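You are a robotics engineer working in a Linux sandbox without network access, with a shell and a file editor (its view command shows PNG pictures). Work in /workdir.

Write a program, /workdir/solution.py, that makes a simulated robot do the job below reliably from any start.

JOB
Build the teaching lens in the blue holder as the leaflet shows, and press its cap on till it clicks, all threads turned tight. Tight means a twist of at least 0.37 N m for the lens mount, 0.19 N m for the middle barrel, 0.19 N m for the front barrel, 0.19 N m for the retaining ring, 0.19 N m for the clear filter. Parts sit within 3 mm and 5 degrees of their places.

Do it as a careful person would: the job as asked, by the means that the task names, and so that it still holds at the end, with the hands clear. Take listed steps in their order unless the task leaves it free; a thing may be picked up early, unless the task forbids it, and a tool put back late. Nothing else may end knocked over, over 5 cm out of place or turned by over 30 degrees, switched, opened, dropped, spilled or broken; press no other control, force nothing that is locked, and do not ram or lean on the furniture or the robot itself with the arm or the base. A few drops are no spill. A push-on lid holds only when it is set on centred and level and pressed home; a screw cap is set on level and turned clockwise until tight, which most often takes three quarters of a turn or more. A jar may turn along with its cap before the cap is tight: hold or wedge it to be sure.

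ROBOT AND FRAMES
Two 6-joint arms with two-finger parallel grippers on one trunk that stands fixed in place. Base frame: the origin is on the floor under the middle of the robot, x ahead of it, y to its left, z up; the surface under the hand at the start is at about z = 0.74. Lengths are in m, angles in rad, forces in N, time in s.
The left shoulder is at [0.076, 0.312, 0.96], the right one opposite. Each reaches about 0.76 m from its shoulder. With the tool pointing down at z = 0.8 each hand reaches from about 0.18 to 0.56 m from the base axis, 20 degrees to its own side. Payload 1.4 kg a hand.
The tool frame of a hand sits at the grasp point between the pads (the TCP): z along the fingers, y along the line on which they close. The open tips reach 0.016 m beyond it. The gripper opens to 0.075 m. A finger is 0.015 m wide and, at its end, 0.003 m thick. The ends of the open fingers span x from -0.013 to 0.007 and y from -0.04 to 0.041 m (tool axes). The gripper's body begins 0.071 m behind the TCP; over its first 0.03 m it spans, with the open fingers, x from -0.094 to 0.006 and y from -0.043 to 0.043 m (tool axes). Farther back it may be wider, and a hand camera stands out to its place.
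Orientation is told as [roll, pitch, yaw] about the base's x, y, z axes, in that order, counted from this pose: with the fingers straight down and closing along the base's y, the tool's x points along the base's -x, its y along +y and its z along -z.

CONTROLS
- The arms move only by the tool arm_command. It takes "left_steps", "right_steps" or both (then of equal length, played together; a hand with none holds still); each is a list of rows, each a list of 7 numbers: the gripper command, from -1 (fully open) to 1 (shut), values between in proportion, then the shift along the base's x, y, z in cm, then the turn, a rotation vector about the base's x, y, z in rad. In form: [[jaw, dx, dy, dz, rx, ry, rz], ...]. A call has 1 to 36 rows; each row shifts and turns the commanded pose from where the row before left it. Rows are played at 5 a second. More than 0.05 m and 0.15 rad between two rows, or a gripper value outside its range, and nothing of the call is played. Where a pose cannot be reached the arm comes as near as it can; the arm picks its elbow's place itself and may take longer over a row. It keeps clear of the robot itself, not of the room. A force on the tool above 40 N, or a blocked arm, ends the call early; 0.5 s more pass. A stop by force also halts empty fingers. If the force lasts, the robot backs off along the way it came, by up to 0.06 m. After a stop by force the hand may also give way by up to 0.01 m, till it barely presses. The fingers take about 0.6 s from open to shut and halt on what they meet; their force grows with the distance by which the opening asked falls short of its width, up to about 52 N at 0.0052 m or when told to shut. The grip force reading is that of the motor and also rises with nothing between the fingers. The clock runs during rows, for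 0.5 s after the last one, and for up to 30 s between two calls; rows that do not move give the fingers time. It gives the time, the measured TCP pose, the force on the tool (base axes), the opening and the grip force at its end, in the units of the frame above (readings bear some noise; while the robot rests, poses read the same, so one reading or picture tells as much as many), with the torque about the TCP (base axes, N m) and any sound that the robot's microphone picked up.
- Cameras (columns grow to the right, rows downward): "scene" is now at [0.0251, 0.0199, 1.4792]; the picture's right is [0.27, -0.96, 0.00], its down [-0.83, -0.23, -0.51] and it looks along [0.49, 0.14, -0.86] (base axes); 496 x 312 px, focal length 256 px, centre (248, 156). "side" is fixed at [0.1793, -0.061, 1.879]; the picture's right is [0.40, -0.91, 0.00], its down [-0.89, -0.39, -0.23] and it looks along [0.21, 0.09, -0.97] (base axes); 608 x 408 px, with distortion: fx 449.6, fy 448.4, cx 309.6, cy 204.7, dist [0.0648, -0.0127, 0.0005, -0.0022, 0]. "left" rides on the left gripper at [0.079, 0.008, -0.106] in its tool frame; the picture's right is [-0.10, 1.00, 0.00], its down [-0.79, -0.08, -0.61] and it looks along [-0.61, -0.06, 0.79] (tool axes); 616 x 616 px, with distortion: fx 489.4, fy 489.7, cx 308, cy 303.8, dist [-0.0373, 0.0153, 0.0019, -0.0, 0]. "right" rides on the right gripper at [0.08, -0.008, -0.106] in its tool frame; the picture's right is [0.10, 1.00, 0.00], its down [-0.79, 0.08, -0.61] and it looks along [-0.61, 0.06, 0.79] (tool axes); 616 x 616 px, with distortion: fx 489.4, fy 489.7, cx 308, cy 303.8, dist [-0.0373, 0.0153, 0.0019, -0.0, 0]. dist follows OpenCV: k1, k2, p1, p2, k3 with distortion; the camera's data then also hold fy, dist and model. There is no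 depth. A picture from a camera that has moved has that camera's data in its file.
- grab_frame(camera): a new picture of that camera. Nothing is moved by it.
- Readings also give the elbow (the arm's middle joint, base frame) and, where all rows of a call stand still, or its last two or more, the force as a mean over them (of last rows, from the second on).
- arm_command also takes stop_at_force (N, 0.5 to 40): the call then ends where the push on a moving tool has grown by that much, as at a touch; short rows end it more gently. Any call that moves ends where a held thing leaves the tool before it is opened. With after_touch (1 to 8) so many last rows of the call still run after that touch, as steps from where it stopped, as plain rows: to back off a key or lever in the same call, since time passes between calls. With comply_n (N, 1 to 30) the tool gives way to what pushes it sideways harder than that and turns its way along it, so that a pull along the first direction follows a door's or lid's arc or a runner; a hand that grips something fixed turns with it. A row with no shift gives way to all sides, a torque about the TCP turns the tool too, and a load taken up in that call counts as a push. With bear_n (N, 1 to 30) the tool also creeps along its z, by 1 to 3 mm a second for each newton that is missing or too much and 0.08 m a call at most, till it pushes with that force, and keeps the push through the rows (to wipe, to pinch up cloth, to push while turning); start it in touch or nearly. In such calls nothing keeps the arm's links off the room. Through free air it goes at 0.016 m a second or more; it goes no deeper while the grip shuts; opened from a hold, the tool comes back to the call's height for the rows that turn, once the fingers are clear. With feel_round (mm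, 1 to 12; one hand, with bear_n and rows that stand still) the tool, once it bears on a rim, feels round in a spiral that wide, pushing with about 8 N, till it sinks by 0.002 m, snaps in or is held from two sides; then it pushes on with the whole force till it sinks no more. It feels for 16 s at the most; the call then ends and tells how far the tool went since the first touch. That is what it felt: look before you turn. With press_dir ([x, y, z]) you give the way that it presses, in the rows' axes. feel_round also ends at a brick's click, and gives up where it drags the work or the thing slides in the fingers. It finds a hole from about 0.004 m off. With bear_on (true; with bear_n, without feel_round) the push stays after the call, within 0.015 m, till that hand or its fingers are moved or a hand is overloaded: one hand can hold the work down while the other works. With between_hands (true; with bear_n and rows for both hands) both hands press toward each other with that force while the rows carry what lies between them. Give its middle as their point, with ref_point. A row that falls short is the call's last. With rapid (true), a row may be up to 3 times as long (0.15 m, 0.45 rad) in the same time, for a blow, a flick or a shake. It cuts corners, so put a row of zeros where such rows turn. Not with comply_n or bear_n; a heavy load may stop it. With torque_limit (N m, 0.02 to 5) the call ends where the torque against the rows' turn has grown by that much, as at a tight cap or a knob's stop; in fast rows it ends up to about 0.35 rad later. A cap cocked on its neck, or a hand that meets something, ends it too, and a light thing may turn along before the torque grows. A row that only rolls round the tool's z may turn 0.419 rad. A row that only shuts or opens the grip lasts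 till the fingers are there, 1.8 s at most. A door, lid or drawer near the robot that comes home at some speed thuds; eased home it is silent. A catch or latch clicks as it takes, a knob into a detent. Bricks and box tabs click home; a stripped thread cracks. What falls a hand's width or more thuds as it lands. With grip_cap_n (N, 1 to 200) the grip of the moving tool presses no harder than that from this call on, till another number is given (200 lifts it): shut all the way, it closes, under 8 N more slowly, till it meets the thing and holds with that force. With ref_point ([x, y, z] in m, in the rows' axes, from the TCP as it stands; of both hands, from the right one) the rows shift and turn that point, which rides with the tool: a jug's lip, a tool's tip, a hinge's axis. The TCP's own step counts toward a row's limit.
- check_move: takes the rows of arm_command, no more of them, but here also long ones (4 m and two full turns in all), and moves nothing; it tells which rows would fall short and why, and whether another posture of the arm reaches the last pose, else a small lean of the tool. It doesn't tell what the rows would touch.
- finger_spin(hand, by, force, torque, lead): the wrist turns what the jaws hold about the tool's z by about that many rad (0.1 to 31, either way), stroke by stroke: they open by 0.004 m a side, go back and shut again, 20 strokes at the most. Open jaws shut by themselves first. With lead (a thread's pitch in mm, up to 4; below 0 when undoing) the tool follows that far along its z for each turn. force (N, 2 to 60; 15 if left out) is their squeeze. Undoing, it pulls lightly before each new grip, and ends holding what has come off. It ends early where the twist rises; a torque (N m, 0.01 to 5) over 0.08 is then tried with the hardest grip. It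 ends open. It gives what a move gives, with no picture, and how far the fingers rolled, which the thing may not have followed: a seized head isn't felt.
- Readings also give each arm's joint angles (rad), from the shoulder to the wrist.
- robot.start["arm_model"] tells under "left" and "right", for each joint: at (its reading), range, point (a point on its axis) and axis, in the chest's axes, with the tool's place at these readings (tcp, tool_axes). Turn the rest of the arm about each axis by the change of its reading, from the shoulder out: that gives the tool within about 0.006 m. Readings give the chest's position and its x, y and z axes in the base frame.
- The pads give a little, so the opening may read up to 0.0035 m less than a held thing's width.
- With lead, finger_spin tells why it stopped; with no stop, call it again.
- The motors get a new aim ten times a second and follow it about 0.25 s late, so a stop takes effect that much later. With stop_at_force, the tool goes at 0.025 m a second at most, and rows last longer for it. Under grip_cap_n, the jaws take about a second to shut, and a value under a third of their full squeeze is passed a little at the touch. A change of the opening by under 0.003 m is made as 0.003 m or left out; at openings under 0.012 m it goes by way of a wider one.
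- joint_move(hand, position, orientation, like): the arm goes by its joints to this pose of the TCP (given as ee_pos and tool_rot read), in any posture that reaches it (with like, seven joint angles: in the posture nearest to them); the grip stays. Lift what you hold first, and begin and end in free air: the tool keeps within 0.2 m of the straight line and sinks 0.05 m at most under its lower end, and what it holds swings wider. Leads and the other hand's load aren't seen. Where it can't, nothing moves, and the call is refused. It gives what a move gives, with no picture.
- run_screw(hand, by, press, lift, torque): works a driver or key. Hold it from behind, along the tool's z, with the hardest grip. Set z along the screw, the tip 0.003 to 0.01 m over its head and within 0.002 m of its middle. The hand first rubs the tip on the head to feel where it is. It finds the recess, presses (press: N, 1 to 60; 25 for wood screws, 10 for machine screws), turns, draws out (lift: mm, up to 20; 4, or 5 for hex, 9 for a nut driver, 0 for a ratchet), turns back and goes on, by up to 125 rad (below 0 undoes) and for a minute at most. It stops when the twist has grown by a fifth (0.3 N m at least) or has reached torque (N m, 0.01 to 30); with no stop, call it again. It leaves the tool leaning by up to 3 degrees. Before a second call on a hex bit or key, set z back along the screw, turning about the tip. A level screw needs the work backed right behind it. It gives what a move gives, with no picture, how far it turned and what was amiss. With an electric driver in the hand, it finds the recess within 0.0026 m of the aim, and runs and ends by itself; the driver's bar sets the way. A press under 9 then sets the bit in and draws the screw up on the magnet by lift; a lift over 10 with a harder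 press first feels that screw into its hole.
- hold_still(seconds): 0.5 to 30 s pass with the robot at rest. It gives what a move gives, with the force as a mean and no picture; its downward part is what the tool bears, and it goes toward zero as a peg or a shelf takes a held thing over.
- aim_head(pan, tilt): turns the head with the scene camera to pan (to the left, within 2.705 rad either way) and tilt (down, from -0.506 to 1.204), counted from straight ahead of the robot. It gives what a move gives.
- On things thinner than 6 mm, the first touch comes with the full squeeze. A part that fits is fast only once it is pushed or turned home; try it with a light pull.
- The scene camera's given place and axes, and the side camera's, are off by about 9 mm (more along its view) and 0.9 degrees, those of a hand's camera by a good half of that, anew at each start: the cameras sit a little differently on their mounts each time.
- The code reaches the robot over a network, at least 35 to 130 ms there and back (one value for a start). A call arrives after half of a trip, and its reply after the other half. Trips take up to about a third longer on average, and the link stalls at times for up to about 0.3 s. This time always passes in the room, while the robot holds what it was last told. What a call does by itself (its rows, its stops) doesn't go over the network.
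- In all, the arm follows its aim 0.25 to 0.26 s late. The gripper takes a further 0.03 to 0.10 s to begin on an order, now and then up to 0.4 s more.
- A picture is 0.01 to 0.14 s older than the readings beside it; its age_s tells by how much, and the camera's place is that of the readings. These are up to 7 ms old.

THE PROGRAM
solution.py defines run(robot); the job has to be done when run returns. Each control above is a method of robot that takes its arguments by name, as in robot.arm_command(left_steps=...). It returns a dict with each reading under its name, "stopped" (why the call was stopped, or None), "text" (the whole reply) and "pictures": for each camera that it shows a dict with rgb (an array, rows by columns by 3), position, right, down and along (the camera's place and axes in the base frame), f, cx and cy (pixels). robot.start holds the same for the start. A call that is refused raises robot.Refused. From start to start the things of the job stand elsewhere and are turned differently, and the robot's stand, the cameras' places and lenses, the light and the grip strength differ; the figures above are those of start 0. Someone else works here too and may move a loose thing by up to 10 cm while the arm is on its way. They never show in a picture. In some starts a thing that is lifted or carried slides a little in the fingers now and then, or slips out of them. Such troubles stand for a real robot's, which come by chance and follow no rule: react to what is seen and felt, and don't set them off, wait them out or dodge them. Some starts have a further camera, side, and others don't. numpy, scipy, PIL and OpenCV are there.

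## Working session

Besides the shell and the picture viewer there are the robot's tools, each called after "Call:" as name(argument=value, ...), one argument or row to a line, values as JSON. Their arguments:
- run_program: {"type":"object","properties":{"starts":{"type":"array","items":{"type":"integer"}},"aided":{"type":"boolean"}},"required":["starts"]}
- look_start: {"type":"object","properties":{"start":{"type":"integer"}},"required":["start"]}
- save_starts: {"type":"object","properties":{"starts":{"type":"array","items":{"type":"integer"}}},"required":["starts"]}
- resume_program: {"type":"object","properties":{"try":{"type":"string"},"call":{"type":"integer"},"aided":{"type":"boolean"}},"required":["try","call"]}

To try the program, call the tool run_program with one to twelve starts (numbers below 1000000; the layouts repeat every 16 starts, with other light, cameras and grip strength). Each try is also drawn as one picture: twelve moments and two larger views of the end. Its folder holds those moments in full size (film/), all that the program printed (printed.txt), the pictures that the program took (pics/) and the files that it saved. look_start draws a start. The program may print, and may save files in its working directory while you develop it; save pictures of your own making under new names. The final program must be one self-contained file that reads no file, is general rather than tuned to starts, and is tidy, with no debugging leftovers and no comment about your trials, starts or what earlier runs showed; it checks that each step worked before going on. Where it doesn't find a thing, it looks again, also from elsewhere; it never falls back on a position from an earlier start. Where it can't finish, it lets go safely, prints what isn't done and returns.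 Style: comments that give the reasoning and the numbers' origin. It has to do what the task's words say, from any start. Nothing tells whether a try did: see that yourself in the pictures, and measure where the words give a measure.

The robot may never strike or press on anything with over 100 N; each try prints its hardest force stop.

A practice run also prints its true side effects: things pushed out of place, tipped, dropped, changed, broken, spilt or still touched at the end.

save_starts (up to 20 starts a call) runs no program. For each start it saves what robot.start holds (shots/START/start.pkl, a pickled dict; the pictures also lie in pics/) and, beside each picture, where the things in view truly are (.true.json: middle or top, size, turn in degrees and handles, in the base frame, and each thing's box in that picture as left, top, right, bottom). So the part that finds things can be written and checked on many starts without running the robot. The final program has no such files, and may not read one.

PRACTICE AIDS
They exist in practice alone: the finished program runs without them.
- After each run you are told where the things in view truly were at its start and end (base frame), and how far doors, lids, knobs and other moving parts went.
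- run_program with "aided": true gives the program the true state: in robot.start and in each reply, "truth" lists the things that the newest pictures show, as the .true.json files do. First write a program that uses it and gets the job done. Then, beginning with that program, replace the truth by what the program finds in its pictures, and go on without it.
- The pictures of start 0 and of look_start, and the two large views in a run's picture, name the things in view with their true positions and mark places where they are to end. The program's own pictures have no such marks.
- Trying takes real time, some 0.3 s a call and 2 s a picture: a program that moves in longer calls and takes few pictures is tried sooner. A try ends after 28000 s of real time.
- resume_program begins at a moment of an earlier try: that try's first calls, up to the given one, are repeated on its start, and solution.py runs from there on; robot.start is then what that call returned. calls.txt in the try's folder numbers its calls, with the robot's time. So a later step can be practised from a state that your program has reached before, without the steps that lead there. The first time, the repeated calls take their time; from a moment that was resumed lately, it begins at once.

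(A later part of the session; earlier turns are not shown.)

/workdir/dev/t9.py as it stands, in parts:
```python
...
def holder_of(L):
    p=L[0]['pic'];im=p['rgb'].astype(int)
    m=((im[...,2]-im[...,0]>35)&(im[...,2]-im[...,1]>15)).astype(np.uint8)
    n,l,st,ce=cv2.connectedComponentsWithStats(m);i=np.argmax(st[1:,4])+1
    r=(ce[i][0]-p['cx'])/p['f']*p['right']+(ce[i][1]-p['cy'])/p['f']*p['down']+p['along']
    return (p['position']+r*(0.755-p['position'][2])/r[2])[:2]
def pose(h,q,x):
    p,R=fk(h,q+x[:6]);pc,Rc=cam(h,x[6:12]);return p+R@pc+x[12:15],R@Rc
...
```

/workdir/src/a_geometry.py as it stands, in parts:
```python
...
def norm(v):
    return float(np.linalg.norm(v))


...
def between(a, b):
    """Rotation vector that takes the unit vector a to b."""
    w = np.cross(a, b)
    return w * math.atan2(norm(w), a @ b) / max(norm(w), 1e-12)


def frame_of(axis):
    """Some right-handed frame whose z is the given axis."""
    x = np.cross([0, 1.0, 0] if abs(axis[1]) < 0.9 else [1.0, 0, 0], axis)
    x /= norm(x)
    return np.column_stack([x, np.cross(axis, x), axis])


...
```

```bash
cd /workdir/src && cat > b_kit.py <<'EOF'
# ----------------------------------------------------------------------------------------------
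# The kit
# ----------------------------------------------------------------------------------------------

class Shape:
    """A turned part, in mm above its foot. rings: solid rings (inner r, outer r, z0, z1), which
    hide what lies behind them. edges: what shows as a line in a picture, circles (r, z) and the
    outlines of cylinders (r, z0, z1)."""

    def __init__(self, rings, edges):
        self.rings, self.edges = np.array(rings, float), list(edges)
        self.radius, self.height = self.rings[:, 1].max() * MM, self.rings[:, 3].max() * MM

    def carrying(self, other, z):
        """This shape with another one standing on its axis at the height z."""
        z /= MM
        raised = [(e[0], *(h + z for h in e[1:])) for e in other.edges]
        return Shape(np.vstack([self.rings, other.rings + [0, 0, z, z]]), self.edges + raised)


class Part:
    def __init__(self, name, shape, fit, seat, entry, wall, tip, torque=0.0):
        self.name, self.shape, self.fit, self.torque = name, shape, fit, torque
        self.seat, self.entry, self.wall, self.tip = seat * MM, entry * MM, wall * MM, tip * MM


HOLDER = Part("holder", Shape(
    [(-1, 43.8, 0, 13.9), (20.4, 43.8, 13.9, 19.1), (20.4, 40.9, 19.1, 22), (20.4, 28.2, 22, 24)],
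    [(43.8, -1.4), (43.8, 19.1), (40.9, 22), (28.25, 23.9), (20.45, 23.9), (19.6, 13.9),
     (28.25, 22), (43.8, 3.5, 18)]), None, 0, 0, 0, 0)

KIT = [
    Part("lens mount", Shape(
        [(13, 20, 0, 6), (13, 27, 6, 10), (15.2, 23, 10, 27), (15.2, 20.3, 27, 34), (13, 16, 10, 20)],
        [(15.2, 32.9), (19.35, 33.9), (22.95, 26.9), (22.95, 10), (26.95, 10), (26.95, 6), (13, 20),
         (22.95, 11, 26), (20.45, 28, 32)]), "thread", 18, 24, 23, 13, 0.37),
    Part("small lens cell", Shape(
        [(12.8, 14.8, 0, 24), (-1, 13, 0, 21)],
        [(14.8, 23.5), (12.8, 24), (14.8, 0.3), (14.8, 1.3, 23)]), "loose", 38, 52, 14.8, 15),
    Part("aperture ring", Shape(
        [(23.3, 28, 0, 17.5)],
        [(27.85, 17.4), (23.25, 17.4), (28, 0.3), (23.25, 1), (27.85, 1.3, 16.4)]),
        "loose", 28, 45, 28, 4),
    Part("middle barrel", Shape(
        [(20.8, 28, 0, 8.5), (20.8, 24.3, 8.5, 12.5), (12.9, 24.3, 12.5, 29.8), (18.2, 24.3, 29.8, 33.4),
         (18.2, 22.2, 33.4, 40)],
        [(18.15, 39.3), (21.35, 40.3), (24.3, 33.4), (24.3, 8.6), (28, 8.6), (28.1, 1.1), (12.9, 29.8),
         (12.9, 12.5), (24.2, 9.6, 32.4), (22.2, 34.4, 38.3)]), "thread", 45, 52, 24.3, 17, 0.19),
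    Part("iris unit", Shape(
        [(14.2, 17.9, 0, 18), (-1, 15, 0, 12)],
        [(17.9, 18), (14.15, 18.2), (17.8, 0.7), (17.8, 1.4, 17.2)]), "loose", 75, 85, 17.8, 11),
    Part("flat lens cell", Shape(
        [(15.3, 17.7, 3, 15), (-1, 15.5, 0, 12)],
        [(17.15, 15.2), (15.25, 15.2), (17.85, 3.1), (17.85, 3.3, 14.2)]), "loose", 90, 93, 17.8, 4.5),
    Part("focus ring", Shape(
        [(24.9, 28.3, 0, 24)],
        [(28.4, 24.1), (24.9, 24.1), (27.9, 0.1), (25.1, 0.6), (28.9, 6, 23)]), "loose", 53, 78, 28.9, 8),
    Part("front barrel", Shape(
        [(23, 28.8, 0, 17), (15.9, 28.8, 17, 32), (21.3, 28.8, 32, 38), (21.3, 25.9, 38, 43.8)],
        [(21.3, 42.8), (24.95, 43.8), (28.85, 37.9), (28.85, 0.1), (15.9, 31.9), (15.9, 17), (25.95, 38.1),
         (21.3, 31.9), (28.85, 1.1, 36)]), "thread", 78, 85, 28.8, 20, 0.19),
    Part("large lens cell", Shape(
        [(18.8, 20.8, 0, 20), (-1, 19, 0, 17)],
        [(20.8, 19.5), (18.85, 19.9), (20.8, 0.3), (20.8, 1.1, 19)]), "loose", 110, 122, 20.8, 12.5),
    Part("retaining ring", Shape(
        [(26.5, 28.8, 0, 22), (18.9, 26.5, 9, 17)],
        [(28.75, 21.9), (26.5, 21.9), (28.75, 0), (18.85, 16.9), (19.35, 9), (28.85, 15.9), (28.85, 14.1),
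         (28.75, 1, 21)]), "thread", 116, 122, 28.8, 6, 0.19),
    Part("clear filter", Shape(
        [(24.9, 27.7, 2.5, 10), (23.1, 26, 0, 3.9)],
        [(27.6, 10.4), (24.85, 9.9), (27.45, 2.2), (23.1, 3.9), (27.8, 3.5, 9.4)]),
        "thread", 135, 138, 27.8, 3.5, 0.19),
    Part("front cap", Shape(
        [(-1, 28.2, 3.5, 11.5), (-1, 24.5, 0, 3.5)],
        [(28, 11), (28.15, 3.1), (28.45, 4.1, 10)]), "snap", 142, 145, 28.4, 4.5),
]
THINGS = [HOLDER] + KIT


EOF
cat > c_vision.py <<'EOF'
# ----------------------------------------------------------------------------------------------
# Finding a known shape in a picture
# ----------------------------------------------------------------------------------------------

class View:
    """One picture with its lens. Points are in the camera's frame (right, down, along)."""

    def __init__(self, picture):
        self.rgb = picture["rgb"]
        self.rows, self.columns = self.rgb.shape[:2]
        self.f = np.array([picture["f"], picture.get("fy", picture["f"])], float)
        self.centre = np.array([picture["cx"], picture["cy"]], float)
        self.dist = np.array(picture.get("dist", np.zeros(5)), float)
        u, _, v = np.linalg.svd(np.column_stack([picture["right"], picture["down"], picture["along"]]))
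        self.given = np.array(picture["position"], float), u @ v
        self.smooth = cv2.GaussianBlur(self.rgb.astype(np.float32), (0, 0), 0.6)
        self.blocked = np.zeros((self.rows, self.columns), np.uint8)
        # Edge direction as a doubled-angle vector of length 0..1, so that faint and strong edges of
        # either polarity count alike. The square root evens out the grain; 0.07 is its slope.
        root = cv2.GaussianBlur(np.sqrt(self.smooth + 4), (0, 0), 0.8)
        gx, gy = cv2.Sobel(root, cv2.CV_32F, 1, 0) / 8, cv2.Sobel(root, cv2.CV_32F, 0, 1) / 8
        xx, xy, yy = (gx * gx).mean(2), (gx * gy).mean(2), (gy * gy).mean(2)
        self.directions = np.dstack([xx - yy, 2 * xy]) / (xx + yy + 0.07 ** 2)[..., None]

    def project(self, X):
        x, y = X[..., 0] / X[..., 2], X[..., 1] / X[..., 2]
        k1, k2, p1, p2, k3 = self.dist
        r = np.minimum(x * x + y * y, 2.0)
        gain = 1 + r * (k1 + r * (k2 + r * k3))
        return np.stack([x * gain + 2 * p1 * x * y + p2 * (r + 2 * x * x),
                         y * gain + 2 * p2 * x * y + p1 * (r + 2 * y * y)], -1) * self.f + self.centre

    def rays(self, pixels):
        K = np.array([[self.f[0], 0, self.centre[0]], [0, self.f[1], self.centre[1]], [0, 0, 1]])
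        flat = cv2.undistortPoints(np.array(pixels, float).reshape(-1, 1, 2), K, self.dist).reshape(-1, 2)
        return np.column_stack([flat, np.ones(len(flat))])

    def trace(self, X, tangents):
        """Pixels and unit normals of edge points, and which of them the picture shows."""
        pixels = self.project(X)
        t = self.project(X + 1e-4 * tangents) - pixels
        normals = np.column_stack([t[:, 1], -t[:, 0]]) / (np.linalg.norm(t, axis=1)[:, None] + 1e-12)
        return pixels, normals, self.shows(pixels) & (X[:, 2] > 0.02)

    def shows(self, pixels):
        ok = np.all((pixels > 4) & (pixels < [self.columns - 5, self.rows - 5]), axis=1)
        column, row = pixels[ok].round().astype(int).T
        ok[ok] = self.blocked[row, column] == 0
        return ok

    def block(self, X, grow):
        """Marks the convex hull of these points, and grow pixels around it, as hidden."""
        X = X[X[:, 2] > 0.01]
        if len(X) > 2:
            hull = cv2.convexHull(self.project(X).clip(-5000, 5000).round().astype(np.int32))
            cv2.fillConvexPoly(self.blocked, hull, 1)
            cv2.polylines(self.blocked, [hull], True, 1, 2 * grow + 1)

    def best_shift(self, pixels, normals, reach):
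        """The shift, within reach pixels, at which the edge directions agree best, and its score."""
        field = cv2.copyMakeBorder(self.directions, reach, reach, reach, reach, cv2.BORDER_CONSTANT)
        size = 2 * reach + 1
        score = np.zeros((size, size), np.float32)
        for (column, row), (nx, ny) in zip(pixels.round().astype(int), normals):
            window = field[row:row + size, column:column + size]
            score += (nx * nx - ny * ny) * window[..., 0] + 2 * nx * ny * window[..., 1]
        row, column = np.unravel_index(score.argmax(), score.shape)
        return score[row, column] / len(pixels), np.array([column - reach, row - reach], float)

    def nearest_edges(self, pixels, normals, reach):
        """For each point, the way along its normal to the nearest edge and that edge's clarity 0..1."""
        steps = np.arange(-reach - 1, reach + 1.01, 0.5)
        line = pixels[:, None] + normals[:, None] * steps[None, :, None]
        along = np.column_stack([-normals[:, 1], normals[:, 0]])[:, None]
        profile = sum(cv2.remap(self.smooth, (line + along * k).astype(np.float32), None, cv2.INTER_CUBIC,
                                borderMode=cv2.BORDER_REPLICATE) for k in (-1.2, 0, 1.2)) / 3
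        slope = np.sqrt(((profile[:, 2:] - profile[:, :-2]) ** 2).mean(2))
        contrast = slope[:, 1:-1] ** 2 / (4 * (profile[:, 2:-2].mean(2).clip(0) + 4))
        peak = (slope[:, 1:-1] >= slope[:, :-2]) & (slope[:, 1:-1] > slope[:, 2:])
        clarity = peak * contrast / (contrast + 0.15 ** 2)
        steps = steps[2:-2]
        j = (clarity * np.exp(-0.5 * (steps / (0.6 * reach)) ** 2)).argmax(1)
        i = np.arange(len(j))
        a, b, c = slope[i, j], slope[i, j + 1], slope[i, j + 2]
        return steps[j] + 0.5 * np.clip(0.5 * (a - c) / np.minimum(a - 2 * b + c, -1e-6), -0.5, 0.5), clarity[i, j]

    def pixels_per_metre(self, X, normals):
        """How far an edge moves along its normal as its point X moves."""
        g = normals * self.f / X[:, 2:]
        return np.column_stack([g, -(g * X[:, :2]).sum(1) / X[:, 2]])


def hidden_by(rings, X, eye):
    """Which points X a shape's rings hide from the eye (all in the shape's frame). The rings are
    shrunk by half a millimetre, or they would hide their own chamfered edges."""
    d = eye - X
    dz = np.where(abs(d[:, 2]) < 1e-9, 1e-9, d[:, 2])
    a, b, c = (d[:, :2] ** 2).sum(1) + 1e-12, (d[:, :2] * X[:, :2]).sum(1), (X[:, :2] ** 2).sum(1)
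    hidden = np.zeros(len(X), bool)
    for inner, outer, z0, z1 in (rings + [0.5, -0.5, 0.5, -0.5]) * MM:
        ta, tb = (z0 - X[:, 2]) / dz, (z1 - X[:, 2]) / dz
        t0, t1 = np.maximum(np.minimum(ta, tb), 0), np.minimum(np.maximum(ta, tb), 1)
        near, first, last = ((a * t + 2 * b) * t + c for t in (np.clip(-b / a, t0, t1), t0, t1))
        hidden |= (t1 > t0) & (near < outer ** 2) & (np.maximum(first, last) > max(inner, 0) ** 2)
    return hidden


def edge_points(shape, view, foot, axis, gap=3.0):
    """Points about gap pixels apart on the edges that face the camera, with pixels and normals, the
    edges' numbers, and the share of such points that is in the picture and not blocked."""
    F = frame_of(axis)
    eye = -F.T @ foot
    density = view.f[0] / norm(foot + axis * shape.height / 2) / gap
    azimuth, distance = math.atan2(eye[1], eye[0]), math.hypot(eye[0], eye[1])
    rows = []
    for number, edge in enumerate(shape.edges):
        r, z = edge[0] * MM, edge[1] * MM
        if len(edge) == 2:
            n = max(12, int(2 * math.pi * r * density))
            t = azimuth + (np.arange(n) + 0.5) * 2 * math.pi / n
            rows.append(np.column_stack([r * np.cos(t), r * np.sin(t), np.full(n, z),
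                                         -np.sin(t), np.cos(t), np.zeros(n), np.full(n, number)]))
        elif distance > 1.3 * r:
            length = edge[2] * MM - z
            n = max(1, int(length * density * distance / norm(eye)))
            for t in azimuth + np.array([-1, 1]) * math.acos(r / distance):
                rows.append([[r * math.cos(t), r * math.sin(t), z + length * (k + 0.5) / n, 0, 0, 1, number]
                             for k in range(n)])
    rows = np.vstack(rows)
    rows = rows[~hidden_by(shape.rings, rows[:, :3], eye)]
    X = rows[:, :3] @ F.T + foot
    pixels, normals, ok = view.trace(X, rows[:, 3:6] @ F.T)
    return X[ok], pixels[ok], normals[ok], rows[ok, 6].astype(int), ok.mean() if len(ok) else 0.0


class Fit:
    """A shape's pose in the camera's frame. information: the inverse covariance of the foot's place
    and of the axis's lean (about the x and y of frame_of). score: 0..1, how much edge was found."""

    def __init__(self, foot, axis, information, score):
        self.foot, self.axis, self.information, self.score = foot, axis, information, score


def refine(shape, view, foot, axis, lean=0.03):
    """Draws a pose that is a few pixels off onto the edges (robust Gauss-Newton)."""
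    first_foot, first_axis = foot, axis
    prior = np.array([1 / 0.01 ** 2] * 3 + [1 / lean ** 2] * 2)
    for reach in (5, 4, 3, 3, 2, 2, 2):
        X, pixels, normals, _, _ = edge_points(shape, view, foot, axis)
        if len(X) < 15:
            return None
        way, clarity = view.nearest_edges(pixels, normals, reach)
        g, F = view.pixels_per_metre(X, normals), frame_of(axis)[:, :2]
        J = np.column_stack([g, np.cross(X - foot, g) @ F])
        back, step = np.r_[first_foot - foot, F.T @ np.cross(axis, first_axis)], np.zeros(5)
        for _ in range(4):
            weight = 0.5 * clarity / (1 + ((way - J @ step) / (0.3 * reach)) ** 2) ** 2
            information = (J.T * weight) @ J
            step = np.linalg.solve(information + np.diag(prior), J.T @ (weight * way) + prior * back)
        foot, axis = foot + step[:3], rot(F @ step[3:]) @ axis
    return Fit(foot, axis, information, float(np.mean(clarity * np.exp(-0.5 * ((way - J @ step) / 0.7) ** 2))))


def find(shape, view, foot, axis, reach, depth, lean=0.03):
    """Looks for a shape within reach pixels and a share depth of its distance from a guessed pose."""
    guesses, middle = [], foot + axis * shape.height / 2
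    # One step in distance moves the outline by about a pixel and a half.
    count = int(min(4, depth * shape.radius * view.f[0] / norm(middle) / 1.5 + 0.5))
    for scale in 1 + depth * np.arange(-count, count + 1) / max(count, 1):
        X, pixels, normals, _, _ = edge_points(shape, view, middle * scale - middle + foot, axis, 5)
        if len(X) >= 10:
            score, shift = view.best_shift(pixels, normals, reach)
            ray = view.rays(view.project(middle) + shift)[0]
            swing = rot(between(middle / norm(middle), ray / norm(ray)))
            guesses.append((score, swing @ (middle * scale - middle + foot), swing @ axis))
    guesses.sort(key=lambda guess: -guess[0])
    fits = [refine(shape, view, foot, axis, lean) for _, foot, axis in guesses[:3]]
    return max(filter(None, fits), key=lambda fit: fit.score, default=None)


def hull_points(shape, foot, axis):
    t = np.linspace(0, 2 * math.pi, 24, endpoint=False)
    circles = [np.column_stack([r * np.cos(t), r * np.sin(t), np.full(24, z)])
               for _, r, z0, z1 in shape.rings * MM for z in (z0, z1)]
    return np.vstack(circles) @ frame_of(axis).T + foot


# The hand cameras' nominal mounts in the tool frame, and a finger's outline (mm; y from its pad) as
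# those cameras show it.
MOUNT = {side: (np.array([0.0796, 0.0078 * s, -0.1063]), Rotation.from_matrix(
    np.array([[-0.0976 * s, 0.9952, 0], [-0.7868, -0.077 * s, -0.6124], [-0.6095, -0.06 * s, 0.7906]]).T
).as_matrix()) for side, s in SIDES.items()}
FINGER = np.array([[7.55, 19.97, -47.0], [6.73, 6.86, -13.48], [6.03, 2.42, 14.89],
                   [4.76, 0, 15.16], [-7.93, 0, 14.57], [-34.57, 0, -24.0]]) * MM
FINGER_EDGES = [(0, 1, 14), (1, 2, 8), (2, 3, 2), (3, 4, 5), (4, 5, 22)]  # corners, points on the edge
FINGER_HULLS = [np.array(hull) * MM for hull in (
    [(6, 2.5, 15), (5, 0, 15.2), (-8, 0, 14.6), (-8, 2.5, 14.6), (6.7, 7, -13.5), (6.7, 0, -13.5), (-27.5, 0, -13.5)],
    [(6.7, 7, -13.5), (6.7, 0, -13.5), (-27.5, 0, -13.5), (8, 26, -60), (8, 0, -60), (-60, 0, -60)])]
WIDE_OPEN = 0.075
MOUNT_SPREAD = np.array([0.005] * 3 + [0.006] * 3)  # m, rad: "a good half" of 9 mm and 0.9 degrees


def mount_with(side, error):
    place, axes = MOUNT[side]
    return place + error[:3], rot(error[3:]) @ axes


def measure_mount(side, views):
    """The camera's true place on its gripper, from the outline of the open fingers. Returns the
    mount's error and its covariance."""
    points, tangents = [], []
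    for mirror in ([1, 1, 1], [1, -1, 1]):
        for a, b, n in FINGER_EDGES:
            t = np.linspace(0.1, 0.9, n)[:, None]
            points.append((FINGER[a] * (1 - t) + FINGER[b] * t + [0, WIDE_OPEN / 2, 0]) * mirror)
            tangents.append(np.tile((FINGER[b] - FINGER[a]) / norm(FINGER[b] - FINGER[a]) * mirror, (n, 1)))
    points, tangents = np.vstack(points), np.vstack(tangents)

    def outline(view, error):
        place, axes = mount_with(side, error)
        X = (points - place) @ axes
        pixels, normals, ok = view.trace(X, tangents @ axes)
        g = view.pixels_per_metre(X, normals) @ axes.T
        return pixels[ok], normals[ok], -np.column_stack([g, np.cross(points - place, g)])[ok]

    axes, guesses = MOUNT[side][1], []
    for view in views:
        view.blocked[:] = 0
        for depth in np.arange(-0.02, 0.021, 0.005):
            error = np.r_[axes[:, 2] * depth, 0, 0, 0]
            score, shift = view.best_shift(*outline(view, error)[:2], 60)
            error[:3] -= axes[:, :2] @ (shift / view.f) * 0.135  # the fingers' distance
            guesses.append((score, error))
    error = max(guesses, key=lambda guess: guess[0])[1]
    for reach in (8, 6, 4, 3, 2, 2, 2):
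        found = []
        for view in views:
            pixels, normals, J = outline(view, error)
            found.append((J, *view.nearest_edges(pixels, normals, reach)))
        J, way, clarity = (np.concatenate(column) for column in zip(*found))
        step = np.zeros(6)
        for _ in range(4):
            weight = clarity / (1 + ((way - J @ step) / (0.4 * reach)) ** 2) ** 2 / len(views)
            information = (J.T * weight) @ J
            step = np.linalg.solve(information + np.diag(MOUNT_SPREAD ** -2),
                                   J.T @ (weight * way) - error / MOUNT_SPREAD ** 2)
        error = error + step
    # Neighbouring edge points share their errors, so only a fifth of the information is counted.
    return error, np.linalg.inv(0.2 * information + np.diag(MOUNT_SPREAD ** -2))


def block_gripper(view, mount, opening):
    place, axes = mount
    for mirror in ([1, 1, 1], [1, -1, 1]):
        for hull in FINGER_HULLS:
            view.block(((hull + [0, opening / 2, 0]) * mirror - place) @ axes, 5)
    rail = np.array([[x, y, z] for y in (-0.08, 0.08) for x, z in ((0.008, -0.054), (0.008, -0.13))])
    view.block((rail - place) @ axes, 5)


EOF
```

```text
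(no output)
```

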